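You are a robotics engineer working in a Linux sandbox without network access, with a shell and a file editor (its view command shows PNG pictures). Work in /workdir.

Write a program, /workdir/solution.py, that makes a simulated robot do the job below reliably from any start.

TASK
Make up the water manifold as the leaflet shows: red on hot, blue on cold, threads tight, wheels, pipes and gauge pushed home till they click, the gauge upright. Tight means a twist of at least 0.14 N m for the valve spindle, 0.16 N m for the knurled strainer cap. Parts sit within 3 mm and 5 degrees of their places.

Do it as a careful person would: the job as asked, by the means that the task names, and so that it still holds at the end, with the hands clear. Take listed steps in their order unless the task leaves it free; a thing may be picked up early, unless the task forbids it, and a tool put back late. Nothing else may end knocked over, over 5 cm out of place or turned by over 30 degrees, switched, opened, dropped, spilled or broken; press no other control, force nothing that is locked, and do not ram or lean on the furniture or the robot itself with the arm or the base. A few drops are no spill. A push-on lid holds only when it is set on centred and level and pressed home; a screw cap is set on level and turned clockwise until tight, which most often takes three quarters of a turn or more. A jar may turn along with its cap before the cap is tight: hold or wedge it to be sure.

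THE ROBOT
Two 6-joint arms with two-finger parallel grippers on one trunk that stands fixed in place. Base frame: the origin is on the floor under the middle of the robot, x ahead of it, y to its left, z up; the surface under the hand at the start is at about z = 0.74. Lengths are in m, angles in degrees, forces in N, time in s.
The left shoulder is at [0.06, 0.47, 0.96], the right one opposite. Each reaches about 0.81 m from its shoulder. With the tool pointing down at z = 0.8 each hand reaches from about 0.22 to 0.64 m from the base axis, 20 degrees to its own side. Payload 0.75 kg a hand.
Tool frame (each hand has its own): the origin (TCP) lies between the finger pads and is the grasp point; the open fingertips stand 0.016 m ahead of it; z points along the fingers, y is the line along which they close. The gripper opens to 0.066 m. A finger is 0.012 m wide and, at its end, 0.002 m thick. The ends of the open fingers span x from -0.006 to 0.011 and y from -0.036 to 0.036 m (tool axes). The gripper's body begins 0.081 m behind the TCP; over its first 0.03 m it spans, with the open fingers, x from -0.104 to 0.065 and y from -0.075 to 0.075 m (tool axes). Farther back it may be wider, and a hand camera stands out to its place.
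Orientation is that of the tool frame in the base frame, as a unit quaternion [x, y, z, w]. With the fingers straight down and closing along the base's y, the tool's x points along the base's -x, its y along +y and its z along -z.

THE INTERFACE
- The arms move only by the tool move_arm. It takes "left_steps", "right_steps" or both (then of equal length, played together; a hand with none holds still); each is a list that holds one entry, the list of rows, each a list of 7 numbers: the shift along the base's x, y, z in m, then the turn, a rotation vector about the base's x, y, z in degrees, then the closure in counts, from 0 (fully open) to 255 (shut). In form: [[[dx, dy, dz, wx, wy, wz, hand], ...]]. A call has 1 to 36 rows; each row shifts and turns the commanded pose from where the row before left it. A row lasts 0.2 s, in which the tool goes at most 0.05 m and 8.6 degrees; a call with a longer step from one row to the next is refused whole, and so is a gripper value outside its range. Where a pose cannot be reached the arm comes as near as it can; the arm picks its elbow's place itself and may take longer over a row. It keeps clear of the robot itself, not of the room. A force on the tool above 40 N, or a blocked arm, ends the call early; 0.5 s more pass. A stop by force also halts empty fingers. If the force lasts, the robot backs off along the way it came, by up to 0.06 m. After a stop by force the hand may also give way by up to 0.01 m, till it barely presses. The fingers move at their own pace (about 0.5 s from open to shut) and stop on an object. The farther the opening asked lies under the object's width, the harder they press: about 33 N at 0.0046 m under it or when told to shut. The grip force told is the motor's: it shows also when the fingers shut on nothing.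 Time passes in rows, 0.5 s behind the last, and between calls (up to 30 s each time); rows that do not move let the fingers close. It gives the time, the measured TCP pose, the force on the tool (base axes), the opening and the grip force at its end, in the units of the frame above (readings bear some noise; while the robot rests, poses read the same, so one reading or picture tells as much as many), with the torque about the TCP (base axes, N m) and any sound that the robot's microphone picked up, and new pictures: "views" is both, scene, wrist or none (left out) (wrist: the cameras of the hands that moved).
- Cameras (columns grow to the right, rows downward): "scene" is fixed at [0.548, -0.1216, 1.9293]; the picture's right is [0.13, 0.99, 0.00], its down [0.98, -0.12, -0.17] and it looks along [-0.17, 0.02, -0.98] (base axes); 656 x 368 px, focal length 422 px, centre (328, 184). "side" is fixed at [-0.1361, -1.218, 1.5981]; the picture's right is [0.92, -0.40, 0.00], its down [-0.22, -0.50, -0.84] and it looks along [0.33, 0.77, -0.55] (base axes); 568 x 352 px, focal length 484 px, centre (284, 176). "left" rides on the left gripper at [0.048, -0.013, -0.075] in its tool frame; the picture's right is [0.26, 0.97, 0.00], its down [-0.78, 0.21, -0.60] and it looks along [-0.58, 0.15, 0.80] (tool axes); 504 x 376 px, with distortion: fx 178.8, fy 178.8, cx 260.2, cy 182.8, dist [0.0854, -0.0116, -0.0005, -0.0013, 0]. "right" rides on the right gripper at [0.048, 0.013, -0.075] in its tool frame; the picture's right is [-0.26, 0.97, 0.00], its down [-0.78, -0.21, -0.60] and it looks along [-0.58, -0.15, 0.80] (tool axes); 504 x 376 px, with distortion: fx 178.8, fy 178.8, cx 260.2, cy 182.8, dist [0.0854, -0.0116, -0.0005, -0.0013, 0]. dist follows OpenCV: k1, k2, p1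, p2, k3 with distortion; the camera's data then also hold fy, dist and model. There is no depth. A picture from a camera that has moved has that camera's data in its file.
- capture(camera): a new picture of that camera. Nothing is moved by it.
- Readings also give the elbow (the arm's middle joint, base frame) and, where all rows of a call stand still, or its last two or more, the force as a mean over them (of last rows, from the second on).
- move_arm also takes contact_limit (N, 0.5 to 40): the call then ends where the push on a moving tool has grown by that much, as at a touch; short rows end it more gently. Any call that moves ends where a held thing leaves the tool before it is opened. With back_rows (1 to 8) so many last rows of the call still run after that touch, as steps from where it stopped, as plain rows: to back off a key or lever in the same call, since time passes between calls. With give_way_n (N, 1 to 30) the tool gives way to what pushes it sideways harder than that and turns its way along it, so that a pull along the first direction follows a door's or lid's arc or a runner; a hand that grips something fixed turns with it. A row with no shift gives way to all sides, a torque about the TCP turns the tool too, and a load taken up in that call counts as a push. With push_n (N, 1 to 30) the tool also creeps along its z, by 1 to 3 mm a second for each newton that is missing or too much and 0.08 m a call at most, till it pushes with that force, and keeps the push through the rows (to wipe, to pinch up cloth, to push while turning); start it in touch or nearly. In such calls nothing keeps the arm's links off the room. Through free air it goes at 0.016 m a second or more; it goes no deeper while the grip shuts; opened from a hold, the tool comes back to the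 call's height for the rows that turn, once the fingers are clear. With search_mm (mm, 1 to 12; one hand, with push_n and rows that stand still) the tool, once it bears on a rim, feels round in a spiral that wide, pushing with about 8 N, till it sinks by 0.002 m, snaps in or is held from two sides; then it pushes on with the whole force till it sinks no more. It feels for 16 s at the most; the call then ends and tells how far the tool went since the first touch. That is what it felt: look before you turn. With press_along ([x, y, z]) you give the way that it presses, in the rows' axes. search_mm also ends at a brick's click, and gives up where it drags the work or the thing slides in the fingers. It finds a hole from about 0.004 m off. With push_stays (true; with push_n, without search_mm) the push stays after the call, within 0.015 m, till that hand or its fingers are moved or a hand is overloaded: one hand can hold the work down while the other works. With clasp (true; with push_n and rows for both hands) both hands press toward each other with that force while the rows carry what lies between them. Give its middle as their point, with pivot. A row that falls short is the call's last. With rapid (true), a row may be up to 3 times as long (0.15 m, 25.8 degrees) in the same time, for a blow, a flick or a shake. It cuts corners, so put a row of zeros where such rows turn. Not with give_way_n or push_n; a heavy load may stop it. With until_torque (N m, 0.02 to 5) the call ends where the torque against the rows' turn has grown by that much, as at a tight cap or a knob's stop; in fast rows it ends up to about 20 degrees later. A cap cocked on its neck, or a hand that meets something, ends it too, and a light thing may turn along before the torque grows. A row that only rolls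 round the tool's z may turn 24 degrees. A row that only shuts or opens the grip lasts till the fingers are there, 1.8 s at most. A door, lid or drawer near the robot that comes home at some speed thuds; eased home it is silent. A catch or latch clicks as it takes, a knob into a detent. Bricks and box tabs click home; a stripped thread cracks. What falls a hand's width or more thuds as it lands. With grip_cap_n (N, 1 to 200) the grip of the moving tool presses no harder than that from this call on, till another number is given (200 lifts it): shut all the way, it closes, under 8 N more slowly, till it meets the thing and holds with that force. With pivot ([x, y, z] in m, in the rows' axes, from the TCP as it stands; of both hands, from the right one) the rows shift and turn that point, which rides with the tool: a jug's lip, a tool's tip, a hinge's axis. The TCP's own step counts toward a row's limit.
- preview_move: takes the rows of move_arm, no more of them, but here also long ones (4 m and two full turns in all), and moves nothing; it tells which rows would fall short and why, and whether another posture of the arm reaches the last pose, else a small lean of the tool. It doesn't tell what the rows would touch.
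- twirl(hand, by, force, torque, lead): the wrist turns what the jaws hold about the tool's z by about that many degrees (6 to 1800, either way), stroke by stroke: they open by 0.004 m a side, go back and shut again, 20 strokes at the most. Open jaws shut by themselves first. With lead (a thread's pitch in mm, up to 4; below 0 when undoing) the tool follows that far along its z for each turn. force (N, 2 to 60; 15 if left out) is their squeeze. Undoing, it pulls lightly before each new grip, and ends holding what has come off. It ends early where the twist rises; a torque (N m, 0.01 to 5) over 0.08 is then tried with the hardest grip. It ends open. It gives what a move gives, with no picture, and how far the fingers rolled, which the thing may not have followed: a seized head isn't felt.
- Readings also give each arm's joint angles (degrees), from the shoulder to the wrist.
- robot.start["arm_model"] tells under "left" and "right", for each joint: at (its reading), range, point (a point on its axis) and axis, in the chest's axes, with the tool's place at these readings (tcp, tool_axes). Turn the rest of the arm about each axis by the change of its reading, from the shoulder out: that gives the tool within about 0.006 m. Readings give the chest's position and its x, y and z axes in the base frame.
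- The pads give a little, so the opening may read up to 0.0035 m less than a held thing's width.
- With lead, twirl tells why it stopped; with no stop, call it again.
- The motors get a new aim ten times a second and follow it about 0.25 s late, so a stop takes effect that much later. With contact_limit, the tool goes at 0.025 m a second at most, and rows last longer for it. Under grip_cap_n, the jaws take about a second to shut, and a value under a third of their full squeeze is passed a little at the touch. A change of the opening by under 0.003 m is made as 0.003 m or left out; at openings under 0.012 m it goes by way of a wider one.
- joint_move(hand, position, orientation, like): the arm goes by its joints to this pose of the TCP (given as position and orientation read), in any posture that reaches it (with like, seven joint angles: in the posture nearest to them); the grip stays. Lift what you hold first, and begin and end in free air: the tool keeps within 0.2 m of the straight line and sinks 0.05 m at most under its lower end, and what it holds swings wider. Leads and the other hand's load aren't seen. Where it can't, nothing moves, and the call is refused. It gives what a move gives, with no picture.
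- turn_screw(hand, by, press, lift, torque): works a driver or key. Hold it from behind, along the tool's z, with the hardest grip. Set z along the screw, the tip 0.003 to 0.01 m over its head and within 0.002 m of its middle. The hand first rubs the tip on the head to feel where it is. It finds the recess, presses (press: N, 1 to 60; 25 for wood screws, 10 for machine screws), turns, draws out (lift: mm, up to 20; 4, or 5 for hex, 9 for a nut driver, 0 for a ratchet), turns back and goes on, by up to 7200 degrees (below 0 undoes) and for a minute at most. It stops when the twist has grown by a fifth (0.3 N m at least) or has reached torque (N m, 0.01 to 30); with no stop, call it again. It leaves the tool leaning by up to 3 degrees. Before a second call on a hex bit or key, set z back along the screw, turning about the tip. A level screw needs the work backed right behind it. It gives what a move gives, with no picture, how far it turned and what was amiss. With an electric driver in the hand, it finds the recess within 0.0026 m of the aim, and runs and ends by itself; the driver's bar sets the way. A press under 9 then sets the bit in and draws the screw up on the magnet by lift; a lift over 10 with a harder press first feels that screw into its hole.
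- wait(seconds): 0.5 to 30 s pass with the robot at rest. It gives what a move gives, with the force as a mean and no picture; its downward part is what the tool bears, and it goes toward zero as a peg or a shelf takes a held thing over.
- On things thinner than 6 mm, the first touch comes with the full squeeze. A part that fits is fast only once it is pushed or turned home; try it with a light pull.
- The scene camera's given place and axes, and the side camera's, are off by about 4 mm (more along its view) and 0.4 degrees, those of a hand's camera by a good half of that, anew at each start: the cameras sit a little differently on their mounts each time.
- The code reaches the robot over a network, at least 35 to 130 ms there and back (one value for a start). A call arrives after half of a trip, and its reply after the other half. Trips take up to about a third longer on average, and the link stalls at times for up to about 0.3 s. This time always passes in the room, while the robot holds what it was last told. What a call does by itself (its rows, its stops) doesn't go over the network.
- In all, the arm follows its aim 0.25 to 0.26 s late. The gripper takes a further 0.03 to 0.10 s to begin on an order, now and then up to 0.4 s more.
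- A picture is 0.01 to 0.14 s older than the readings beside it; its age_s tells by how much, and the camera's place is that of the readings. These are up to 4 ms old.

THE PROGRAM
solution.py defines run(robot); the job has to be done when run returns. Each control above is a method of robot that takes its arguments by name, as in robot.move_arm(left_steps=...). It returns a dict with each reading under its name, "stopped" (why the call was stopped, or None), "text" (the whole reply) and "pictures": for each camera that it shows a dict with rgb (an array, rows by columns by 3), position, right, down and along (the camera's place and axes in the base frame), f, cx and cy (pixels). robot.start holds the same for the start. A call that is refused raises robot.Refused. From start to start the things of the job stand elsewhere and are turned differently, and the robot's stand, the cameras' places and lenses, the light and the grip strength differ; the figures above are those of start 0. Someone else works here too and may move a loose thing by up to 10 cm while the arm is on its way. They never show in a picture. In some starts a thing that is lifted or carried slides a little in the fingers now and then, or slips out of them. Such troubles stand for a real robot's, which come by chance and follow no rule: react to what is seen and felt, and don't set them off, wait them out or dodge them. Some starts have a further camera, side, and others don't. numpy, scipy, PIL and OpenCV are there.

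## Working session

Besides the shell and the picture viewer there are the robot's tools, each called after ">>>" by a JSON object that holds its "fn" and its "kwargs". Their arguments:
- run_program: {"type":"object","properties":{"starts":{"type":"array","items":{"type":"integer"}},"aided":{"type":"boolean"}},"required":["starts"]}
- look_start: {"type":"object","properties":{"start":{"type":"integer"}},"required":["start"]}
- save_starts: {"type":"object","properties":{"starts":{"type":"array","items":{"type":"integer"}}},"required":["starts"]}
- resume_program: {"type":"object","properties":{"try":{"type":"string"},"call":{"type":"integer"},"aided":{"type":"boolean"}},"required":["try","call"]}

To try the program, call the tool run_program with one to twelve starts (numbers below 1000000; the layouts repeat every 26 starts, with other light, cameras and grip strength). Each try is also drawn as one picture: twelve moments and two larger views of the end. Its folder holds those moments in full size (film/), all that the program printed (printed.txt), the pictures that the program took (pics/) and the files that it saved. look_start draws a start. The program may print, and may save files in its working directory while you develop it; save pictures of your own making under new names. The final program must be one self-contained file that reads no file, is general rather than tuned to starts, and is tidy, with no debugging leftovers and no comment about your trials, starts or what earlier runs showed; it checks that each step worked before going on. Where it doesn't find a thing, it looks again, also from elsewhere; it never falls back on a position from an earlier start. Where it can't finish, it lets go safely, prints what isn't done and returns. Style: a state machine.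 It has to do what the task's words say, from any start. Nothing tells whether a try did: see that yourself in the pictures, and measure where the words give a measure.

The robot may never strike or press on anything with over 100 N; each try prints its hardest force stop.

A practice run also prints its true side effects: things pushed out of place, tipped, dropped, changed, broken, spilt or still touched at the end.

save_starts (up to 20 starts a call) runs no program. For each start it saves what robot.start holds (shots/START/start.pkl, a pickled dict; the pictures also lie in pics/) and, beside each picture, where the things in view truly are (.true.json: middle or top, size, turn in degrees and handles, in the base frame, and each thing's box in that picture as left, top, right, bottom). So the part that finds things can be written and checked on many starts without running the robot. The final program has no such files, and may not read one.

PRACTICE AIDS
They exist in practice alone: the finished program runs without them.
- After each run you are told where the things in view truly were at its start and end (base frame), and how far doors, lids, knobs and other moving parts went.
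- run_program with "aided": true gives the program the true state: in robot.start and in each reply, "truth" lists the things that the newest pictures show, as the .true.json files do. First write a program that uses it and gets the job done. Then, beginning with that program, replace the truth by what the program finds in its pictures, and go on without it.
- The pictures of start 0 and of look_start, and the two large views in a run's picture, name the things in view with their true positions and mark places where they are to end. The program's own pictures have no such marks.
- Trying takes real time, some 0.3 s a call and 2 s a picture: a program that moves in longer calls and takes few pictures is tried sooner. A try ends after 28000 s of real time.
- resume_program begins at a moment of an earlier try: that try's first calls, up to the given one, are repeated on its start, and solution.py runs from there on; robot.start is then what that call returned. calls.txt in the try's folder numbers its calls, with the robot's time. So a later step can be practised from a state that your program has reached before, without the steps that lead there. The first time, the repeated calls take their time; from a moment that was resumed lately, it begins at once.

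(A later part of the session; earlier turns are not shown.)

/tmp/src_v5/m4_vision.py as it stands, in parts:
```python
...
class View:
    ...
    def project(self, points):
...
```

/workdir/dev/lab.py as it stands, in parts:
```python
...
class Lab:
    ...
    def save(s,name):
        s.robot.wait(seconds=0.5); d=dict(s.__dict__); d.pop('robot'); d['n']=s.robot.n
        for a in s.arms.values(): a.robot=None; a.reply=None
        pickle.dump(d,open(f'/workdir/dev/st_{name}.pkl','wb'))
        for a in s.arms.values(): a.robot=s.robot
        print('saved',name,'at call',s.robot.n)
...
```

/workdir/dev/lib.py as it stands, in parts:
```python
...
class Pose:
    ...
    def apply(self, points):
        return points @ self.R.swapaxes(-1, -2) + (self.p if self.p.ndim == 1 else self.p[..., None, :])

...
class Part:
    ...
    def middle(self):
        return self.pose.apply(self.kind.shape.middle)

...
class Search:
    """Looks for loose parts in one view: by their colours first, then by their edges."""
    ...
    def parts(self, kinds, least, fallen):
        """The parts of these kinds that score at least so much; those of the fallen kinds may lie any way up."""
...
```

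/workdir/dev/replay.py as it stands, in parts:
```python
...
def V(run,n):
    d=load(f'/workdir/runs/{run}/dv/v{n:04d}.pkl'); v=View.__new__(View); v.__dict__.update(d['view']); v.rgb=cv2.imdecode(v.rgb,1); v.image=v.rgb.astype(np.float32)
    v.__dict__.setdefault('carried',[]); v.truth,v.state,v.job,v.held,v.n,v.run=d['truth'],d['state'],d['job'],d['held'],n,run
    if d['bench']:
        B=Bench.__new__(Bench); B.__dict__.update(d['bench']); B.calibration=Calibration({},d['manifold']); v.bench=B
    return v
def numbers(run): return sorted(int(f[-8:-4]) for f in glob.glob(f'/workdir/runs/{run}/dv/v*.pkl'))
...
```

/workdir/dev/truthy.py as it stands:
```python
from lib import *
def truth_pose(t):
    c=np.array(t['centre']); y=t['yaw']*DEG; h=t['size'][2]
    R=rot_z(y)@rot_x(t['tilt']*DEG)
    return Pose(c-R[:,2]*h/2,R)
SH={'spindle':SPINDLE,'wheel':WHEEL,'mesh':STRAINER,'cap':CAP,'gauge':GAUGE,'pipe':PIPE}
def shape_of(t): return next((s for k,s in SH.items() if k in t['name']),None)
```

```bash
cd /workdir; cat dev/replay.py; cat dev/harness.py; cat exp/full.py; ls runs/035_start71/dv | head -20; ls runs/035_start71/dv | wc -l; ls runs/035_start71/pics | head
```

```text
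from harness import *
from recs import crop,grid
import glob,re
def V(run,n):
    d=load(f'/workdir/runs/{run}/dv/v{n:04d}.pkl'); v=View.__new__(View); v.__dict__.update(d['view']); v.rgb=cv2.imdecode(v.rgb,1); v.image=v.rgb.astype(np.float32)
    v.__dict__.setdefault('carried',[]); v.truth,v.state,v.job,v.held,v.n,v.run=d['truth'],d['state'],d['job'],d['held'],n,run
    if d['bench']:
        B=Bench.__new__(Bench); B.__dict__.update(d['bench']); B.calibration=Calibration({},d['manifold']); v.bench=B
    return v
def numbers(run): return sorted(int(f[-8:-4]) for f in glob.glob(f'/workdir/runs/{run}/dv/v*.pkl'))
def S(run,n,name=None):
    f=sorted(glob.glob(f'/workdir/runs/{run}/dv/s{n:04d}_{name or "*"}.pkl'))[-1]; return load(f)[0]
def draw(v,items,p=None,half=.045,size=400,text=''):
    im,pr=crop(v,items[0][1].apply(items[0][0].middle) if p is None else p,half,size)
    for (sh,po),col in zip(items,[(0,255,0),(255,0,255),(0,255,255),(255,255,0)]*9):
        for u in pr(po.apply(v.outline(sh,po,[it for it in items if it[1] is not po])[:,:3])): cv2.circle(im,tuple(np.round(u*8).astype(int).tolist()),7,col,-1,cv2.LINE_AA,3)
    cv2.putText(im,text or '%s %d'%(v.run[-7:],v.n),(2,14),0,.45,(255,255,0)); return im
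def insertions(run):
    """lists of views from the grasp to the first view inside the seat"""
    cur=[]
    for n in numbers(run):
        v=V(run,n)
        if v.held and v.state in('pick','insert'):
            if v.state=='pick': cur=[]
            cur.append(v)
        else:
            if len(cur)>3 and cur[-1].state=='insert': yield cur
            cur=[]
"""Development wrapper: logs, records and checkpoints the state machine."""
import pickle, time, sys, os, io, builtins
import lib
from truthy import *
np.set_printoptions(precision=1,suppress=True,linewidth=200)
KINDS=[SPINDLES,*WHEELS.values(),STRAINERS,CAPS,GAUGES,*PIPES.values()]
SHAPES=[MANIFOLD,BOARD,CRADLE,SPINDLE,WHEEL,STRAINER,CAP,GAUGE,PIPE]
def kind_of(t):
    n=t['name']; c=n.split()[0]
    return SPINDLES if 'spindle' in n else WHEELS[c] if 'wheel' in n else PIPES[c] if 'pipe' in n else STRAINERS if 'mesh' in n else CAPS if 'cap' in n else GAUGES if 'gauge' in n else None
KNOWN=('t:','left_','right_','chest','left joints','right joints','stops so far','truth')
class Rec:
    def __init__(s,robot,n=0): s._r=robot; s.start=robot.start; s.Refused=robot.Refused; s.n=n; s.truth=[]; s.t=0
    def __getattr__(s,name):
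        def call(**k):
            try: r=getattr(s._r,name)(**k)
            except s.Refused as e: log('  refused',name,str(e)[:150]); raise
            s.n+=1; s.t=r.get('t',s.t)
            if name=='capture': s.truth=r.get('truth') or []
            ex=[l[:200] for l in r['text'].split('\n') if not l.startswith(KNOWN)] if name!='capture' else []
            if ex or r.get('stopped'): log('  !',s.n,name,r.get('stopped') or '',*ex)
            return r
        return call
class P(pickle.Pickler):
    def persistent_id(s,o):
        if isinstance(o,Rec): return 'robot'
        for i,k in enumerate(KINDS+SHAPES):
            if o is k: return i
class U(pickle.Unpickler):
    robot=None
    def persistent_load(s,i): return s.robot if i=='robot' else (KINDS+SHAPES)[i]
def dump(o,f):
    with open(f,'wb') as h: P(h).dump(o)
def load(f,robot=None):
    u=U(open(f,'rb')); u.robot=robot; return u.load()
LOG=None
def log(*a):
    global LOG
    LOG=LOG or open('log.txt','w'); builtins.print(*a,file=LOG,flush=True)
def say(*a): log('>>',*a); builtins.print(*a,flush=True) if 'done' not in str(a[0])[-5:] else None
def wrapm(owner,name,after):
    f=getattr(owner,name)
    def g(*a,**k):
        r=f(*a,**k); after(r,*a,**k); return r
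    g.__name__=name; setattr(owner,name,g)
def install(F):
    R=F.robot; lib.print=say; os.makedirs('dv',exist_ok=True)
    def near(kind,p):
        ts=[t for t in R.truth if kind_of(t) is kind]
        return min(ts,key=lambda t:norm(np.array(t['centre'])-p)) if ts else None
    def err(kind,pose):
        m=pose.apply(kind.shape.middle); t=near(kind,m)
        return '' if not t else 'err %s tilt %d yaw %d'%((m-t['centre'])*1000,t['tilt'],t['yaw'])
    def keep(v,h):
        b=h.bench; d=dict(v.__dict__); d.pop('image'); d['rgb']=cv2.imencode('.png',v.rgb)[1]
        dump(dict(view=d,truth=R.truth,state=F.statename,job=F.job,held=h.held and (h.held.kind,h.held.pose),bench=b and {k:x for k,x in b.__dict__.items() if k!='calibration'},manifold=b and b.manifold),'dv/v%04d.pkl'%R.n)
    wrapm(Hands,'look',keep); wrapm(Hands,'overhead',keep)
    wrapm(Calibration,'sight',lambda r,c,v:log('  sight',R.n,v.source[0],r and (round(r.score,2),r.count)))
    wrapm(Calibration,'locate',lambda r,c,v,o:log('  locate',R.n,'FAIL' if r is c.manifold else (r.apply(c.manifold.local(v.tool.p))-v.tool.p)*1000))
    wrapm(Search,'parts',lambda r,s,*a:log('  parts',R.n,*['%s%s%.2f%s'%(p.kind.name.split()[-1][:2],'*' if p.sure else '',p.score,'' if not R.truth else (lambda t:'?' if not t or norm(p.middle-t['centre'])>.012 else 'F' if angle_between(p.pose.axis,truth_pose(t).axis)>.3 else '')(near(p.kind,p.middle))) for p in r]))
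    wrapm(lib,'find_held',lambda r,v,k,e,o:log('  held',R.n,'%.2f'%r.score,r.count,v.tool.R.T@(r.pose.p-e.p)*1000,v.tool.R.T@to_vector(r.pose.R@e.R.T)/DEG,err(k,r.pose)))
    wrapm(lib,'find_seated',lambda r,v,j,m,o:log('  seated',R.n,'%.2f'%r.score,r.count,r.pose and (m@j.seat).local(r.pose.p)*1000,r.pose and err(j.kind,r.pose)))
    wrapm(lib,'read_dial',lambda r,v,p:log('  dial',R.n,r and round(heading(r.R[:,0])/DEG,1),err(GAUGES,p)))
    wrapm(Hands,'align',lambda r,h,j:log('  in seat',r[0].local(h.held.pose.p)*1000,'tilt %.1f'%(angle_between(r[0].axis,h.held.pose.axis)/DEG)))
    wrapm(Hands,'seize',lambda r,h,k,p,t,w:log('  seize',R.n,'open %.1f'%(h.arm.opening*1000),(h.arm.tool.p-t.p)*1000,err(k,p)))
    wrapm(Hands,'sink',lambda r,h,*a:log('  sink',R.n,'%.1f'%(r*1000),*TRACE) or TRACE.clear())
    wrapm(Hands,'stroke',lambda r,h,*a:log('  stroke',R.n,round(r[0]/DEG),r[1],*TRACE) or TRACE.clear())
    TRACE=[]
    def pressed(r,a,path,f,p):
        d=(a.tool.p-path[-1].p)*1000
        TRACE.append('F%.0f:%.1f/%.0f'%(norm(f),a.tool.p@unit(f)*1000%100,-np.array(a.reply[a.side+'_ft_force'])@unit(f)) if len(path)==2 else '%.1f/%.2f/%.1f'%(a.opening*1000,-a.torque@a.tool.axis,norm(d)))
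    wrapm(Arm,'press',pressed)
    def brief(c):
        return 'none' if not c else '%s %.1f q%s'%(c.side,c.cost,np.round(c.q/DEG).astype(int))
    def fetched(c,b,parts,f,d=True):
        t=c and c.part.pose@c.grasp
        log('  fetch',parts[0].kind.name if parts else 'nothing',brief(c),*(() if not c else ('direct' if c.direct else 'lay',(b.manifold.local(c.part.middle)*1000).round(),'tilt%.0f w%.0f skew%.0f lean%.0f'%(angle_between(c.part.pose.axis,Z)/DEG,c.width*1000,90-angle_between(c.grasp.R[:,1],Z)/DEG,angle_between(t.axis,-Z)/DEG))))
    wrapm(lib,'plan_shove',lambda c,*a:c and log('  fetch','shove',brief(c),(c.move[:2]*1000).round(),'to',(F.bench.manifold.local(c.end.middle)*1000).round()))
    wrapm(Staging,'plan',lambda c,*a:c and F.statename=='lay' and log('  fetch','laying',brief(c),'tip',a[4:],'tilt%.0f'%(angle_between(c.pose.axis,Z)/DEG)))
    wrapm(lib,'plan_fetch',fetched)
    wrapm(lib,'plan_strokes',lambda c,*a:log('  strokes',brief(c),c and (round(c.lean/DEG),round(c.span/DEG))))
def drive(robot,checkpoint=None,stop=None,patch=None):
    if checkpoint:
        R=Rec(robot); F,name,R.n=load(checkpoint,R); state=getattr(F,name)
    else:
        R=Rec(robot); F=Fitter(R); state=F.set_up
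    install(F); t0=time.time()
    if patch: state=patch(F) or state
    while state:
        F.statename=state.__name__
        if F.statename not in ('scout',): dump((F,F.statename,R.n),'dv/s%04d_%s.pkl'%(R.n,F.statename))
        log('[%d t%.0f real%.0f cpu%.0f]'%(R.n,R.t,time.time()-t0,time.process_time()),F.statename,F.job.name if F.job else '')
        if stop and stop(F): break
        state=F.step(state)
    say('undone',[j.name for j in F.bench.jobs if not j.done],'calls',R.n,'real %.0f'%(time.time()-t0),'cpu %.0f'%time.process_time())
    return F
import os
os.environ['OMP_NUM_THREADS']=os.environ['OPENBLAS_NUM_THREADS']='1'
from harness import *
def run(robot): drive(robot,stop=lambda F:F.mishaps>8)
s0000_set_up.pkl
s0003_calibrate.pkl
s0035_survey.pkl
s0068_survey.pkl
s0145_choose.pkl
s0145_close_in.pkl
s0149_pick.pkl
s0155_lay.pkl
s0170_choose.pkl
s0170_close_in.pkl
s0176_pick.pkl
s0184_insert.pkl
s0203_let_go.pkl
s0206_screw.pkl
s0315_inspect.pkl
s0319_choose.pkl
s0319_close_in.pkl
s0323_pick.pkl
s0329_lay.pkl
s0341_choose.pkl
460
000_left.json
000_left.png
000_right.json
000_right.png
000_scene.json
000_scene.png
000_side.json
000_side.png
003_scene.json
003_scene.png
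```

```bash
cd /workdir; cat src/m5_parts.py src/m6_find.py
```

```text
# ---------------------------------------------------------------- the parts and the leaflet's steps

SPINS = np.radians(np.arange(0, 360, 15))
PITCH = 2 * MM
DIAL_UPRIGHT = -90 * DEG


def pad_point(tip=8):
    """The point between the pads, in the tool frame, that lies this many mm from the fingertips."""
    return np.array([2.5, 0, 16 - tip]) * MM


class Waist:
    """Where the fingers can take a part: at height z, `tip` mm from their ends, up to a lean from its axis."""

    def __init__(self, z, width, tip=8, cost=0.0, lean=180, endwise=False):
        self.centre, self.width, self.pad = Z * z * MM, width * MM, pad_point(tip)
        self.cost, self.lean, self.endwise = cost, lean * DEG, endwise

    def grips(self, axes, costs):
        return Grips(Pose(self.centre - axes @ self.pad, axes), self.width, self.cost + costs)


class Grips:
    """Tool poses in a part's frame, the width that the fingers shut on, and what each pose costs."""

    def __init__(self, grasps, width, costs):
        self.grasps, self.width, self.costs = grasps, width, costs


class Kind:
    """A sort of part.

    rests: (tilt, height of its middle) for each way it can be laid down, the usual one first.
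    falls: the same for other ways in which it may end up after a fall.
    waists: the first serves to fit it, at the given leans and rolls of the hand; the others only to move it.
    entry, home: how deep it goes before it needs a thread or a click, and how deep it ends.
    spins: the turns about its axis that look different.
    socket: a radius within the hole at its lower end and one on the rim, where its outline is alike at both ends.
    """

    def __init__(self, name, shape, rests, waists, leans, entry, home, fixing=None, paint=None, squeeze=200,
                 spins=(0,), rolls=(0, 180), falls=(), socket=None):
        self.name, self.shape, self.rests, self.falls = name, shape, rests, list(falls)
        self.waists, self.waist = waists, waists[0]
        self.entry, self.home, self.fixing, self.squeeze = entry * MM, home * MM, fixing, squeeze
        self.spins, self.socket = np.radians(spins), socket
        lean, roll, azimuth = lattice(np.radians(leans), np.radians(rolls), SPINS).T
        self.grips = self.waist.grips(tool_axes(azimuth, lean, roll), 1.0 * (roll != roll[0]))
        tints = sorted({s.tint for s in shape.solids if s.tint})
        cores = [np.vstack([s.core() for s in shape.solids if s.tint == tint]) for tint in tints]
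        self.patches = [(paint if tint == 'paint' else tint, core[::1 + len(core) // 40])
                        for tint, core in zip(tints, cores)]
        self.coloured = np.vstack([points for _, points in self.patches])

    def resting(self, rest, places, yaws):
        return Pose(places + Z * rest[1] * MM, rot_z(yaws) @ rot_x(rest[0] * DEG)) @ Pose(-self.shape.middle)


SPINDLES = Kind('spindle', SPINDLE, [(90, 12), (0, 23)],
                [Waist(20, 25), Waist(21, 25, 5, 1.5), Waist(40, 6.8, 5, 3, lean=100), Waist(5, 17.8, 4, 4),
                 Waist(23, 45.5, 4, 3, endwise=True)],
                range(15, 66, 5), 6, 12.5, 'thread', spins=(0, -15, 15, 30))
WHEELS = {paint: Kind(f'{paint} wheel', WHEEL, [(0, 11), (90, 18)], [Waist(13, 36.5), Waist(15.5, 36.5, 5, 2)],
                      range(15, 56, 5), 9, 12.5, 'click', paint, spins=(0, -15, 15), falls=[(50, 18)], socket=(2, 9))
          for paint in ('red', 'blue')}
STRAINERS = Kind('strainer', STRAINER, [(0, 27.5), (90, 11.5)], [Waist(48, 22), Waist(38, 22)],
                 range(15, 51, 5), 29, 39.7, squeeze=20)
CAPS = Kind('cap', CAP, [(0, 13), (90, 19.7)], [Waist(17, 38.5), Waist(13, 38.5)],
            range(15, 51, 5), 9.5, 14.7, 'thread', socket=(9, 16))
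GAUGES = Kind('gauge', GAUGE, [(0, 22.5), (53.5, 17.7), (90, 24.8)], [Waist(36, 48.6), Waist(39, 48.6, 6, 1.5)],
              range(15, 56, 5), 9, 14, 'click', falls=[(180, 22.5)])
PIPES = {paint: Kind(f'{paint} pipe', PIPE, [(90, 12)], [Waist(94, 20), Waist(50, 15, 6, 1, lean=140)],
                     range(55, 91, 5), 14, 18, 'click', paint, rolls=(180,), falls=[(90, 24)])
         for paint in ('red', 'blue')}
STEM_TOP, STRAINER_PROUD = 111.5, 104.5
COLLAR = {SPINDLES: 25.5 * MM, CAPS: 17 * MM, GAUGES: 36 * MM}


class Job:
    """One part to be fitted. Its seat is the mouth that the part goes into, in the manifold's frame."""

    def __init__(self, name, kind, mouth, axes=np.eye(3), after=None):
        self.name, self.kind, self.after = name, kind, after
        self.seat = Pose(np.array(mouth) * MM, axes)
        self.pose = None
        self.locked = self.done = False
        self.effort = 0

    def at(self, depth, spin=0.0):
        return self.seat @ Pose(-Z * np.asarray(depth)[..., None], rot_z(spin))


def leaflet_steps(manifold):
    """The leaflet's steps. Within a step the middle of the bench comes first, so the hands work over bare seats."""
    valves = sorted(zip(range(1, 5), VALVE_Y, ('red', 'red', 'blue', 'blue')),
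                    key=lambda valve: abs(manifold.apply(Y * valve[1] * MM)[1]))
    spindles = [Job(f'spindle {n}', SPINDLES, (0, y, BOSS_TOP)) for n, y, _ in valves]
    wheels = [Job(f'{paint} wheel {n}', WHEELS[paint], (0, y, STEM_TOP), after=spindle)
              for (n, y, paint), spindle in zip(valves, spindles)]
    strainer = Job('strainer', STRAINERS, (0, STRAINER_Y, STRAINER_TOP))
    cap = Job('strainer cap', CAPS, (0, STRAINER_Y, STRAINER_PROUD), after=strainer)
    gauge = Job('gauge', GAUGES, (0, GAUGE_Y, BOSS_TOP))
    pipes = [Job(f'{paint} pipe {n}', PIPES[paint], (OUTLET_X, y, BAR_Z), TOWARD_ROBOT) for n, y, paint in valves]
    return [spindles, wheels, [strainer], [cap], [gauge], pipes]


def is_tumbled(kind, pose):
    return abs(angle_between(pose.axis, Z) / DEG - kind.rests[0][0]) > 30


class Part:
    """A loose part. It is sure once a hand's camera has seen it from near."""

    def __init__(self, kind, pose, score, sure):
        self.kind, self.pose, self.score, self.sure = kind, pose, score, sure
        self.looked_from = []

    @property
    def middle(self):
        return self.pose.apply(self.kind.shape.middle)

    def overlaps(self, other):
        return self.kind.shape.depth(self.pose.local(other.pose.apply(other.kind.coloured))) > 2 * MM


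class Bench:
    """What is known to stand on the bench."""

    def __init__(self, calibration):
        self.calibration = calibration
        self.steps = leaflet_steps(calibration.manifold)
        self.jobs = sum(self.steps, [])
        self.board = self.table = None
        self.leaflet, self.rack, self.loose, self.failed_grips = [], [], [], []

    @property
    def manifold(self):
        return self.calibration.manifold

    def assembly(self, without=None):
        fitted = [(job.kind.shape, self.manifold @ job.pose) for job in self.jobs if job.pose and job is not without]
        return [(MANIFOLD, self.manifold)] + fitted

    def things(self, without=None):
        loose = [(part.kind.shape, part.pose) for part in self.loose if part is not without]
        fixed = [(shape, pose) for shape, pose in ((BOARD, self.board), (BRINK, self.table)) if pose]
        return self.assembly(without) + self.leaflet + self.rack + fixed + loose

    def terrain(self, without=None):
        return Terrain(self.things(without), self.failed_grips)

    def dropped(self, places):
        """The places, brought down onto the table, the board or the manifold's plate."""
        height = np.zeros(places.shape[:-1])
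        for pose, shape, rim in ((self.manifold, MANIFOLD, 4 * MM), (self.board, BOARD, 0)):
            if pose:
                base, xy = shape.solids[0], pose.local(places)[..., :2]
                height[((xy > base.outline.min(0) - rim) & (xy < base.outline.max(0) + rim)).all(-1)] = base.z1
        return places * [1, 1, 0] + Z * (TABLE_Z + height)[..., None]

    def wanted(self):
        return Counter(job.kind for job in self.jobs if not job.pose)

    def missing(self):
        """The kinds of which fewer parts are surely found than are still to be fitted."""
        return self.wanted() - Counter(part.kind for part in self.loose if part.sure)

    def candidates(self, kind):
        """The loose parts of this kind that are best seen, as many as are wanted."""
        parts = [part for part in self.loose if part.kind is kind]
        return sorted(parts, key=lambda part: -part.score)[:self.wanted()[kind]]

    def lying_near(self, part, within):
        """The well-seen loose part of this one's kind that lies nearest to it, if there is one."""
        parts = [other for other in self.loose if other.kind is part.kind and other.score > 0.35
                 and norm(other.middle - part.middle) < within]
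        return min(parts, key=lambda other: norm(other.middle - part.middle), default=None)

    def forecast(self, kind, without=None):
        """The terrain as it will be when the last part of this kind is due."""
        last = max(i for i, job in enumerate(self.jobs) if job.kind is kind)
        fitted = [(job.kind.shape, self.manifold @ job.at(job.kind.home)) for job in self.jobs[:last]]
        return Terrain(self.things(without) + fitted)

    def note(self, found):
        """Enters newly seen parts in place of what was known to lie there, unless that is the surer."""
        for part in found:
            rivals = [old for old in self.loose if norm((old.middle - part.middle)[:2]) < 20 * MM]
            if any(old.sure and old.kind is not part.kind and old.overlaps(part) for old in self.loose):
                continue
            if part.sure or not any(old.sure or old.score > part.score for old in rivals):
                part.looked_from = [eye for old in rivals for eye in old.looked_from]
                self.loose = [old for old in self.loose if old not in rivals] + [part]
# ---------------------------------------------------------------- finding things

UNKNOWN = 0.5
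SURE, NEAR, FAR = 0.45, 0.24, 0.33


def ramp(x, low, high):
    return np.clip((x - low) / (high - low), 0, 1)


def cover(view, clouds, grow=0):
    """The pixels covered by the convex bodies that these clouds of points outline."""
    mask = np.zeros(view.rgb.shape[:2], np.uint8)
    for points in clouds:
        points = points[view.pose.local(points)[:, 2] > 8 * MM]
        if len(points) > 2:
            cv2.fillConvexPoly(mask, cv2.convexHull(np.round(view.project(points)).astype(np.int32)), 1)
    return cv2.dilate(mask, disc(grow)) > 0


def clouds_of(solids, pose):
    return [pose.apply(solid.corners(4)) for solid in solids]


def bench_places(cell):
    return lattice(*(np.arange(low, high, cell) for low, high in zip(BENCH_LOW, BENCH_HIGH)), [TABLE_Z])


def tint_maps(view):
    """How much each pixel looks like each material, judged against the colour of the bench's wood."""
    red, green, blue = cv2.split(np.log(cv2.GaussianBlur(view.image, (0, 0), 0.6) + 8))
    places = bench_places(6 * MM)
    columns, rows = (np.unique(view.project(places[view.shows(places)]) // 4, axis=0).astype(int) * 4).T
    u, v = (c - np.median(c[rows, columns]) if len(rows) else c for c in (red - green, blue - green))
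    maps = {'red': ramp(u, 0.2, 0.4) * ramp(v, -0.4, -0.2), 'blue': ramp(v, 0.38, 0.55),
            'brass': ramp(-u - v, 0.05, 0.15) * ramp(-v, -0.3, -0.15)}
    maps['steel'] = ramp(0.86 * v - 0.5 * u, 0.07, 0.2) * (1 - np.maximum.reduce(list(maps.values())))
    return maps


class Search:
    """Looks for loose parts in one view: by their colours first, then by their edges."""

    def __init__(self, view, bench):
        self.view, self.bench, self.others = view, bench, bench.assembly() + view.carried
        self.edges, self.tints = edge_maps(view, 1.0), tint_maps(view)
        known = clouds_of(MANIFOLD.solids[1:], bench.manifold)
        for shape, pose in self.others[1:] + bench.leaflet + [(BRINK, bench.table.shifted(-Z * 12 * MM))]:
            known += clouds_of(shape.solids, pose)
        if view.tool:
            known += [view.tool.apply((FINGER_SKIN + Y * view.opening / 2) * [1, sign, 1]) for sign in (1, -1)]
        hidden = cover(view, known, 1)
        hidden[[0, -1]] = hidden[:, [0, -1]] = True
        self.tints['steel'][cover(view, clouds_of(MANIFOLD.solids[:1], bench.manifold), 1)] = UNKNOWN
        for tint in self.tints.values():
            tint[hidden] = UNKNOWN

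    def shares(self, kind, poses):
        return [self.view.lookup(self.tints[tint], poses.apply(points)).mean(-1) for tint, points in kind.patches]

    def colour(self, kind, poses):
        return np.prod(self.shares(kind, poses), 0) ** (1 / len(kind.patches))

    def seeds(self, kind, rest, places):
        """The few poses at these places whose colours match best, and stand out from what is around them."""
        tinted = np.maximum.reduce([self.tints[tint] for tint, _ in kind.patches])
        up = Z * kind.resting(rest, 0 * Z, 0).apply(kind.coloured).mean(0)
        places = places[self.view.lookup(cv2.dilate(tinted, disc(4)), places + up) > UNKNOWN + 0.1]
        yaws = np.radians(np.arange(0, 360 if rest[0] % 180 else 1, 10 if kind.shape is PIPE else 20))
        scores = np.array([self.colour(kind, kind.resting(rest, places, yaw)) for yaw in yaws])
        halo = raised(polygon(12, np.abs(kind.shape.corners[:, 0]).max() + 14 * MM), 0)
        around = self.view.lookup(tinted, (places + up)[:, None] + halo).mean(1)
        rank, found = (scores.max(0) > UNKNOWN + 0.03) * (scores.max(0) - 0.7 * around), []
        while len(rank) and rank.max() > 0.2 and len(found) < (10 if kind.shape is SPINDLE else 5):
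            k = rank.argmax()
            found.append(kind.resting(rest, places[k], yaws[scores[:, k].argmax()]))
            rank[np.linalg.norm(places - places[k], axis=1) < 0.02] = 0
        return found

    def refine(self, kind, pose, reach, turns, propped=False, known=False):
        """The part that matches best within that reach of the pose and at these turns from it.

        A propped part may rest on something else, at another height and tilt. A known part is told by its edges,
        even where its colours are in the shade.
        """
        view, shape, middle = self.view, kind.shape, pose.apply(kind.shape.middle)
        distance = norm(middle - view.pose.p)
        steps = np.linspace(-reach, reach, 2 * int(reach * view.focal[0] / distance) + 3)
        poses = [pose.turned(rot_z(turn * DEG), middle) for turn in turns]
        doubts = [(1.0, doubt_of([3, 3, 1.5 if shape is PIPE else 0.7], [0.7, 0.7, 6]), (2, 1.5, 1, 1))]
        doubts += [(0.85, doubt_of(6, 10), (3, 3, 2, 2, 1.5, 1, 1))] * (propped and distance < NEAR)
        found = Part(kind, pose, 0.0, False)
        for start in likeliest(view, self.edges, shape, poses, lattice(steps, steps, [0]), self.others,
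                               lambda moved: 0.5 * self.colour(kind, moved), 2 + len(poses) // 9):
            for weight, doubt, spreads in doubts:
                fit = fit_edges([view], shape, start, doubt, spreads, self.others)
                shown = min(view.shows(fit.pose.apply(points)).mean() for _, points in kind.patches)
                share = min(1.0, 0.3 + shown, fit.count / (0.6 * len(shape.edges(start.local(view.pose.p)))))
                colour = max(self.colour(kind, fit.pose), UNKNOWN * (known and fit.score > 0.55))
                score = weight * fit.score * np.sqrt(colour * share)
                if score > found.score and self.possible(fit.pose.apply(shape.corners)):
                    found = Part(kind, fit.pose, float(score), False)
        clear = distance < NEAR and view.framed(found.pose.apply(shape.corners)).mean() > 0.95
        if clear and shape is WHEEL:
            found.score *= 1 - 2.5 * self.spill(found)
        clear = clear and (not kind.socket or self.check_ends(found))
        found.sure = bool(clear and found.score > SURE and max(self.shares(kind, found.pose)) > UNKNOWN + 0.05)
        return found

    def possible(self, corners):
        return corners[:, 2].min() > TABLE_Z - 6 * MM and MANIFOLD.depth(self.bench.manifold.local(corners)) < 5 * MM

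    def spill(self, part):
        """The share of the part's surroundings that has its colour too."""
        clouds = clouds_of(part.kind.shape.solids, part.pose)
        around = cover(self.view, clouds, 5) & ~cover(self.view, clouds, 2)
        return float((self.tints[part.kind.patches[0][0]][around] > UNKNOWN).sum() / (around.sum() + 1))

    def check_ends(self, part):
        """Turns the part over if its socket is at the other end; gives whether it shows which end that is."""
        view, pose, middle = self.view, part.pose, part.kind.shape.middle
        facing = unit(pose.local(view.pose.p) - middle)[2]
        face = middle * (1 + np.sign(facing))
        hole, rim = (pose.apply(face + raised(polygon(12, r * MM), 0)) for r in part.kind.socket)
        if abs(facing) < 0.25 or not view.shows(hole, self.others).all():
            return False
        hole, rim = (view.sample(view.project(points)[None])[0].sum(1) for points in (hole, rim))
        if (hole.min() < 0.6 * np.median(rim)) != (facing < 0):
            part.pose = pose @ Pose(2 * middle, rot_x(np.pi))
        return True

    def turns(self, kind, pose):
        if abs(pose.axis[2]) > 0.7:
            return kind.spins / DEG
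        if kind.shape is PIPE:
            return [-5, 0, 5, 175, 180, 185]
        return range(-60, 61, 20) if kind is STRAINERS else range(0, 360, 20 if self.view.tool else 30)

    def plain(self, part):
        """Whether the part would show well in this view."""
        others = self.others + [(other.kind.shape, other.pose) for other in self.bench.loose
                                if other.sure and other is not part]
        points = part.pose.apply(part.kind.coloured)
        return norm(part.middle - self.view.pose.p) < NEAR and self.view.shows(points, others).mean() > 0.8

    def parts(self, kinds, least, fallen):
        """The parts of these kinds that score at least so much; those of the fallen kinds may lie any way up."""
        places, known = bench_places(4 * MM), [part for part in self.bench.loose if part.kind in kinds]
        if self.view.tool:
            places = places[np.linalg.norm(places - self.view.pose.p, axis=1) < FAR]
            known = [part for part in known if norm(part.middle - self.view.pose.p) < FAR]
        on_table = (self.bench.table.local(places)[:, :2] > 10 * MM).all(1)
        places = self.bench.dropped(places[on_table & self.view.framed(places)])
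        seeds = [(part.kind, part.pose, part.sure) for part in known]
        for kind in kinds:
            for rest in kind.rests + kind.falls if kind in fallen else kind.rests[:1]:
                seeds += [(kind, seed, False) for seed in self.seeds(kind, rest, places)]
        found = [self.refine(kind, seed, 6 * MM, self.turns(kind, seed), kind in fallen, sure)
                 for kind, seed, sure in seeds]
        kept, taken = [], np.zeros(self.view.rgb.shape[:2], bool)
        for part in sorted(found, key=lambda p: -p.score * (1.3 if p.kind.shape is PIPE else 1)
                           * (0.85 if is_tumbled(p.kind, p.pose) else 1)):
            own = cover(self.view, clouds_of(part.kind.shape.solids, part.pose))
            if part.score > least and own.any() and taken[own].mean() < 0.45:
                kept.append(part)
                taken |= own
        return kept


def find_table(view, manifold):
    """The table's corner on the near right, where its wood ends on the way out from the manifold."""
    plan = Plan(view, TABLE_Z, (0.15, BENCH_LOW[1]), (manifold.p[0] + 0.1, manifold.p[1] + 0.2), 3 * MM)
    grey = plan.view_of(view.image.mean(2))
    other = (plan.view_of(tint_maps(view)['steel']) > 0.5) | (grey < 0.4 * np.median(grey[plan.valid]))
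    corner = []
    for axis, limit in ((0, manifold.p[0] - 0.1), (1, manifold.p[1] - 0.42)):
        along = plan.points[..., axis].mean(1 - axis)
        share = (other & plan.valid).sum(1 - axis) / (plan.valid.sum(1 - axis) + 1)
        corner.append(along[(share > 0.7) & (along < limit)].max(initial=along[0]))
    return Pose([*corner, TABLE_Z])


def find_board(view, manifold):
    """The drilled board's pose from the overhead picture: its dark holes first, then its edges."""
    places = bench_places(3 * MM)
    holes = places[:, None] + np.array([s.frame.p + Z * s.z1 for s in BOARD.solids[1:]]) @ manifold.R.T
    grey = cv2.blur(cv2.cvtColor(view.rgb, cv2.COLOR_RGB2GRAY), (3, 3))
    darkness = view.lookup(1 - grey / (cv2.medianBlur(grey, 15) + 1.0), holes)
    pose = Pose(places[np.clip(darkness, 0, 0.4).sum(1).argmax()], manifold.R)
    fit = fit_edges([view], BOARD, pose, doubt_of([5, 5, 0.1], [0.1, 0.1, 2]))
    return fit.pose if fit.score > 0.2 else None


def find_leaflet(view, manifold):
    """A wedge that holds the leaflet, which stands behind the manifold and leans away from it."""
    plan = Plan(view, TABLE_Z, (manifold.p[0] + 0.05, BENCH_LOW[1] + 0.1), (1.0, BENCH_HIGH[1]), 3 * MM)
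    paper = plan.view_of(tint_maps(view)['steel']) > 0.3
    paper = cv2.morphologyEx(paper.astype(np.uint8), cv2.MORPH_OPEN, disc(2))
    paper = cv2.morphologyEx(cv2.morphologyEx(paper, cv2.MORPH_CLOSE, disc(3)), cv2.MORPH_OPEN, disc(11))
    for sheet in sorted(plan.blobs(paper > 0, 0.008), key=lambda blob: norm(blob.mean(0) - manifold.p))[:1]:
        hull = sheet[ConvexHull(sheet[:, :2]).vertices]
        sides = np.roll(hull, -1, 0) - hull
        foot = sides[np.argmax(-sides[:, 1] * (np.abs(sides[:, 0]) < 0.6 * np.abs(sides[:, 1])))]
        axes = rot_z(heading(foot) + np.pi / 2)
        low, high = (hull @ axes).min(0), (hull @ axes).max(0)
        wedge = Solid(0, (high[1] - low[1]) / MM, np.array([[0., 0], [130, -265], [200, 0]]), axes=ALONG_BAR)
        return [(Shape([wedge], 500), Pose(axes @ low, axes))]
    return []


def find_held(view, kind, expected, others):
    """The fit of a part in the fingers, where it may have slid or pivoted."""
    tool, shape, maps = view.tool, kind.shape, edge_maps(view, 1.2)
    pad = tool.apply(pad_point())
    poses = [(expected @ Pose(R=rot_z(spin))).turned(to_matrix(tool.R[:, 1] * pivot * DEG), pad)
             for spin in kind.spins for pivot in range(-30, 31, 6)]
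    shifts = lattice(np.arange(-12, 13, 1.5), [0], np.arange(-12, 13, 1.5)) * MM @ tool.R.T
    starts = likeliest(view, maps, shape, poses, shifts, others,
                       lambda moved: -5 * np.linalg.norm(moved.p - expected.p, axis=1))
    doubt = doubt_of([2, 2, 2], [3, 4, 3], tool.R)
    kept = fit_edges([view], shape, expected, doubt, (3, 2, 1.5, 1, 1, 1), others)
    slid = max((fit_edges([view], shape, start, doubt, (2, 1.5, 1, 1), others) for start in starts),
               key=lambda fit: fit.score, default=kept)
    return slid if slid.score > kept.score + 0.06 else kept


def steadied(pose, gripped, shape, eye):
    """A picture tells least along its line of sight; there the part is taken to stand where it was gripped."""
    middle = pose.apply(shape.middle)
    sight, weight = unit(middle - eye), np.linalg.inv(doubt_of([0.6, 0.6, 2], 1, pose.R)[:3, :3])
    shift = sight @ weight @ (gripped.apply(shape.middle) - middle) / (sight @ weight @ sight + (1.5 * MM) ** -2)
    return pose.shifted(sight * np.clip(shift, -2.5 * MM, 2.5 * MM))


def find_seated(view, job, manifold, others):
    """The fit of the job's part in its seat, at whatever depth it stands."""
    kind, seat = job.kind, manifold @ job.seat
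    poses = [manifold @ job.pose @ Pose(R=rot_z(spin)) for spin in kind.spins]
    shifts = np.arange(-8, 8.1, 1)[:, None] * MM * seat.axis
    starts = likeliest(view, edge_maps(view, 1.0), kind.shape, poses, shifts, others, lambda moved: 0)
    doubt = doubt_of([1, 1, 3], [1.5, 1.5, 6], seat.R)
    return max((fit_edges([view], kind.shape, start, doubt, (2, 1.5, 1, 1), others) for start in starts),
               key=lambda fit: fit.score, default=Fit(None))


def dial_marks():
    """Points on the needle, and on all that is printed on the dial, in the gauge's frame."""
    rays = np.array([[np.cos(a), np.sin(a)] for a in np.radians([225, 157.5, 90, 22.5, -45])])
    needle = np.arange(2, 17)[:, None] * rays[0]
    ticks = np.vstack([r * rays for r in (17.5, 18.2, 19, 19.7, 20.4)])
    figures = np.vstack([11.7 * rays + shift for shift in polygon(4, 1.2)] + [lattice(range(-5, 6, 2), [-14])])
    return raised(needle, 45.1) * MM, raised(np.vstack([needle, ticks, figures]), 45.1) * MM


def read_dial(view, pose):
    """The gauge's pose, spun about its axis till the print on its dial matches; None if that is not clear."""
    needle, marks = dial_marks()
    red, green, _ = cv2.split(np.log(cv2.GaussianBlur(view.image, (0, 0), 0.6) + 8))
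    tries = lattice(np.arange(0, 360, 1.0), *[np.arange(-1.5, 1.6, 0.5)] * 2, [0])
    poses = pose @ Pose(tries[:, 1:] * MM, rot_z(tries[:, 0] * DEG))
    face = pose.apply(raised(np.vstack([polygon(24, r) for r in (6, 10, 14, 18)]), 45.1) * MM)
    if view.shows(face).mean() < 0.8:
        return None
    white = np.percentile(view.sample(view.project(face)[None], green), 70)
    ink, redness = np.clip(white - green, 0, 0.35), red - green
    scores = (view.sample(view.project(poses.apply(marks)), ink).mean(1)
              + 0.5 * view.sample(view.project(poses.apply(needle)), redness).mean(1))
    best = scores.argmax()
    rival = scores[np.abs(wrap(tries[:, 0] - tries[best, 0], 360)) > 15].max()
    if scores[best] - rival < 0.2 * (scores[best] - np.median(scores)):
        return None
    return Pose(pose.p, poses.R[best])
```

View /workdir/runs/035_start71/film.png

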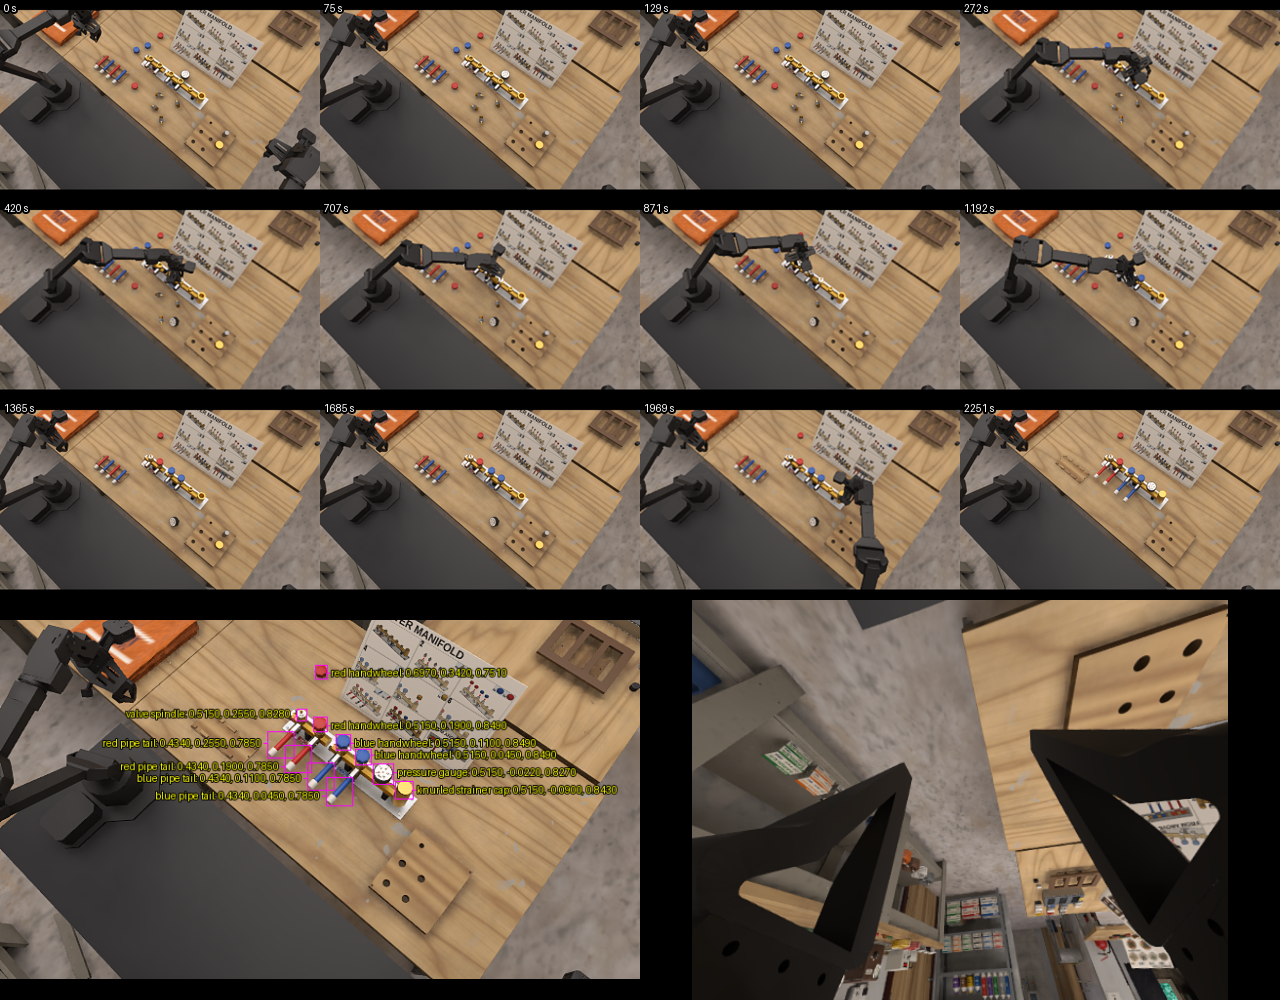

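```bash
cd /workdir; grep -n "BENCH_LOW\|BENCH_HIGH" src/*.py; cat > dev/t.py <<'E'
from replay import *
run='035_start71'
for n in numbers(run):
    v=V(run,n)
    if not v.tool and n>30 and n<1000:
        B=v.bench
        print(n,v.state,B.leaflet and (B.leaflet[0][1].p*1000).round(), B.table and B.table.p)
        if B.table:
            s=Search(v,B)
            r=s.parts([WHEELS['red']],0.05,())
            print([(p.middle.round(3)*1000,round(p.score,2)) for p in r])
E
cd dev; OMP_NUM_THREADS=1 python t.py; ls ../shots | head -50
```

```text
src/m4_vision.py:193:BENCH_LOW, BENCH_HIGH = (0.22, -0.72), (0.78, 0.62)
src/m4_vision.py:198:    plan = Plan(view, TABLE_Z + 0.055, BENCH_LOW, BENCH_HIGH, 2 * MM)
src/m6_find.py:26:    return lattice(*(np.arange(low, high, cell) for low, high in zip(BENCH_LOW, BENCH_HIGH)), [TABLE_Z])
src/m6_find.py:172:    plan = Plan(view, TABLE_Z, (0.15, BENCH_LOW[1]), (manifold.p[0] + 0.1, manifold.p[1] + 0.2), 3 * MM)
src/m6_find.py:196:    plan = Plan(view, TABLE_Z, (manifold.p[0] + 0.05, BENCH_LOW[1] + 0.1), (1.0, BENCH_HIGH[1]), 3 * MM)
37 survey [ 676. -190.  740.] None
70 survey [ 676. -190.  740.] [ 0.21 -0.51  0.74]
[(array([355., 230., 751.]), 0.77), (array([334., 480., 751.]), 0.51), (array([378., 478., 751.]), 0.49), (array([377., 383., 751.]), 0.46), (array([333., 381., 751.]), 0.41)]
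853 survey [ 676. -190.  740.] [ 0.21 -0.51  0.74]
[(array([334., 480., 751.]), 0.53), (array([378., 478., 751.]), 0.5), (array([377., 382., 751.]), 0.45), (array([336., 392., 751.]), 0.42)]
926 survey [ 676. -190.  740.] [ 0.21 -0.51  0.74]
[(array([334., 479., 751.]), 0.55), (array([378., 478., 751.]), 0.49), (array([378., 382., 751.]), 0.46), (array([333., 381., 751.]), 0.41)]
999 survey [ 676. -190.  740.] [ 0.21 -0.51  0.74]
[(array([334., 480., 751.]), 0.52), (array([378., 478., 751.]), 0.47), (array([377., 382., 751.]), 0.47), (array([336., 392., 751.]), 0.4)]
0
1
10
11
12
13
14
15
16
17
18
19
2
20
21
22
23
24
25
3
4
5
6
7
8
9
```

```bash
cd /workdir; cat > dev/t.py <<'E'
from replay import *
run='035_start71'
v=V(run,70); B=v.bench
im=v.rgb.copy(); im=cv2.resize(im,None,fx=2,fy=2,interpolation=cv2.INTER_CUBIC)
for sh,po in B.leaflet:
    c=po.apply(sh.corners); print(c.round(3)*1000)
    h=cv2.convexHull((v.project(c)*2).astype(np.int32)); cv2.polylines(im,[h],True,(0,255,0),1)
from PIL import Image
Image.fromarray(im).save('/workdir/v/a.png')
E
cd dev; OMP_NUM_THREADS=1 python t.py; sed -n 185,306p ../src/m4_vision.py
```

```text
[[ 676. -190.  740.]
 [ 806. -183. 1005.]
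 [ 876. -179.  740.]
 [ 648.  350.  740.]
 [ 778.  357. 1005.]
 [ 847.  361.  740.]]

def disc(radius):
    return cv2.getStructuringElement(cv2.MORPH_ELLIPSE, (2 * int(radius) + 1,) * 2)


# ---------------------------------------------------------------- calibration

TABLE_Z = 0.74
BENCH_LOW, BENCH_HIGH = (0.22, -0.72), (0.78, 0.62)


def find_manifold(view):
    """The manifold's pose from the overhead picture: its brass bar first, then its edges."""
    plan = Plan(view, TABLE_Z + 0.055, BENCH_LOW, BENCH_HIGH, 2 * MM)
    red, green, blue = cv2.split(plan.view_of(view.image))
    brassy = (green - blue) / (red + 10)
    mask = (brassy > np.median(brassy) + 0.16) & (green > 0.66 * red)
    mask = cv2.morphologyEx(mask.astype(np.uint8), cv2.MORPH_CLOSE, np.ones((1, 19), np.uint8)) > 0
    maps, best = edge_maps(view, 1.0), Fit(None)
    for bar in plan.blobs(mask, 0.002)[:2]:
        axes = rot_z(wrap(heading(main_direction(bar)) - np.pi / 2, np.pi))
        pose = Pose(bar.mean(0) * [1, 1, 0] + axes @ [0, 0.168, TABLE_Z], axes)
        samples = view.outline(MANIFOLD, pose)[::2]
        shifts = lattice(np.arange(-12, 13, 3), np.arange(-120, 121, 3), [0]) * MM @ axes.T
        scores = edge_scores(view, maps, samples, pose, pose.apply(samples[:, :3]) + shifts[:, None])
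        fit = fit_edges([view], MANIFOLD, pose.shifted(shifts[scores.argmax()]),
                        doubt_of([8, 8, 0.5], [0.1, 0.1, 3]), (2, 2, 1.5, 1, 1))
        best = max(best, fit, key=lambda f: f.score)
    return best.pose if best.score > 0.25 else None


class Calibration:
    """Joint offsets, hand camera mounts and the manifold's pose, from all that the hands have seen of it."""

    ARM_SPREAD = np.r_[np.radians([1, 1, 1, 4, 4, 4]), [3 * MM] * 3, [0.3 * DEG] * 3]
    MANIFOLD_SPREAD = np.r_[8 * MM, 8 * MM, 0.7 * MM, 0.02 * DEG, 0.02 * DEG, 0.3 * DEG]

    def __init__(self, arms, manifold):
        self.arms, self.first, self.manifold = arms, manifold, manifold
        self.x = np.zeros(30)
        self.sightings = []

    def span(self, side):
        return slice(6, 18) if side == 'left' else slice(18, 30)

    def camera(self, side, q, given):
        x = self.x[self.span(side)]
        mount = nudged(forward(side, q).inv() @ given, x[6:])
        return forward(side, q + x[:6]) @ mount

    def view(self, arm, picture):
        view = View(picture, self.camera(arm.side, arm.q, given_pose(picture)), arm.tool, arm.opening)
        view.source = arm.side, arm.q.copy(), given_pose(picture)
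        return view

    def seen_count(self, side):
        return sum(source[0] == side for source, _, _ in self.sightings)

    def wobble(self, view, shift, turn):
        """Covariance of the manifold's pose that comes of a camera off by so many mm and degrees."""
        lever = np.eye(6)
        lever[:3, 3:] = np.cross(np.eye(3), self.manifold.p - view.pose.p).T
        return lever @ doubt_of(shift, turn) @ lever.T

    def locate(self, view, others):
        """The manifold's pose as this view has it, which takes out what is left of the arm's error."""
        fit = fit_edges([view], MANIFOLD, self.manifold, self.wobble(view, 1, 0.4), (4, 3, 2, 1.5, 1, 1), others)
        return fit.pose if fit.score > 0.35 and fit.count > 60 else self.manifold

    def guesses(self, view):
        """Poses of the manifold that match the view if the wrist is read up to 8 degrees wrong."""
        samples = view.outline(MANIFOLD, self.manifold)[::3]
        if len(samples) < 20:
            return []
        maps, points = edge_maps(view, 2.0), self.manifold.apply(samples[:, :3])
        turns = Rotation.from_rotvec(lattice(*[np.radians(np.arange(-8, 8.1, 1))] * 3)).as_matrix()
        found = []
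        for pivot in (view.pose.p, view.tool.p - view.tool.axis * HAND):
            moved = pivot + (points - pivot) @ turns.transpose(0, 2, 1)
            order = np.argsort(-edge_scores(view, maps, samples, self.manifold, moved))
            found += [self.manifold.turned(turns[k], pivot) for k in order[[0, 6]]]
        return found

    def sight(self, view, others=()):
        """Fits the manifold in a hand camera's view and learns from it."""
        known = self.seen_count(view.source[0])
        if known < 2:
            fits = [fit_edges([view], MANIFOLD, guess, self.wobble(view, 8, 4), (4, 3, 3, 2, 2, 1.5, 1, 1), others)
                    for guess in [self.manifold] + self.guesses(view)]
            fit = max(fits, key=lambda f: f.score)
        elif known < 5:
            fit = fit_edges([view], MANIFOLD, self.manifold, self.wobble(view, 4, 2), (5, 4, 3, 2, 1.5, 1, 1), others)
        else:
            fit = fit_edges([view], MANIFOLD, self.manifold, self.wobble(view, 1, 0.4), (2.5, 2, 1.5, 1, 1), others)
        if fit.score < 0.42 or fit.count < 120:
            return None
        doubt = np.linalg.inv(fit.information + np.eye(6)) + self.wobble(view, 0.25, 0.08)
        self.sightings.append((view.source, view.pose.inv() @ fit.pose, np.linalg.inv(doubt)))
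        self.solve()
        return fit

    def solve(self):
        prior = np.r_[self.MANIFOLD_SPREAD, self.ARM_SPREAD, self.ARM_SPREAD] ** -2
        for k in range(4):
            normal, pull = np.diag(prior), -prior * self.x
            for (side, q, given), seen, weight in self.sightings:
                camera, span = self.camera(side, q, given), self.span(side)
                tool, axes, points = chain(side, q + self.x[span][:6])
                where = camera @ seen
                slope = np.zeros((6, 30))
                slope[:, :6] = -np.eye(6)
                slope[:, span] = np.vstack([np.c_[np.cross(axes, where.p - points), axes],
                                            np.c_[tool.R.T, np.zeros((3, 3))],
                                            np.c_[np.cross(tool.R.T, where.p - camera.p), tool.R.T]]).T
                miss = difference(where, self.manifold)
                weight = weight / (1 + (k > 1) * miss @ weight @ miss / 40)
                normal += slope.T @ weight @ slope
                pull -= slope.T @ weight @ miss
            self.x += np.linalg.solve(normal, pull)
            self.manifold = nudged(self.first, self.x[:6])
        for side, arm in self.arms.items():
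            arm.offset = self.x[self.span(side)][:6].copy()
```

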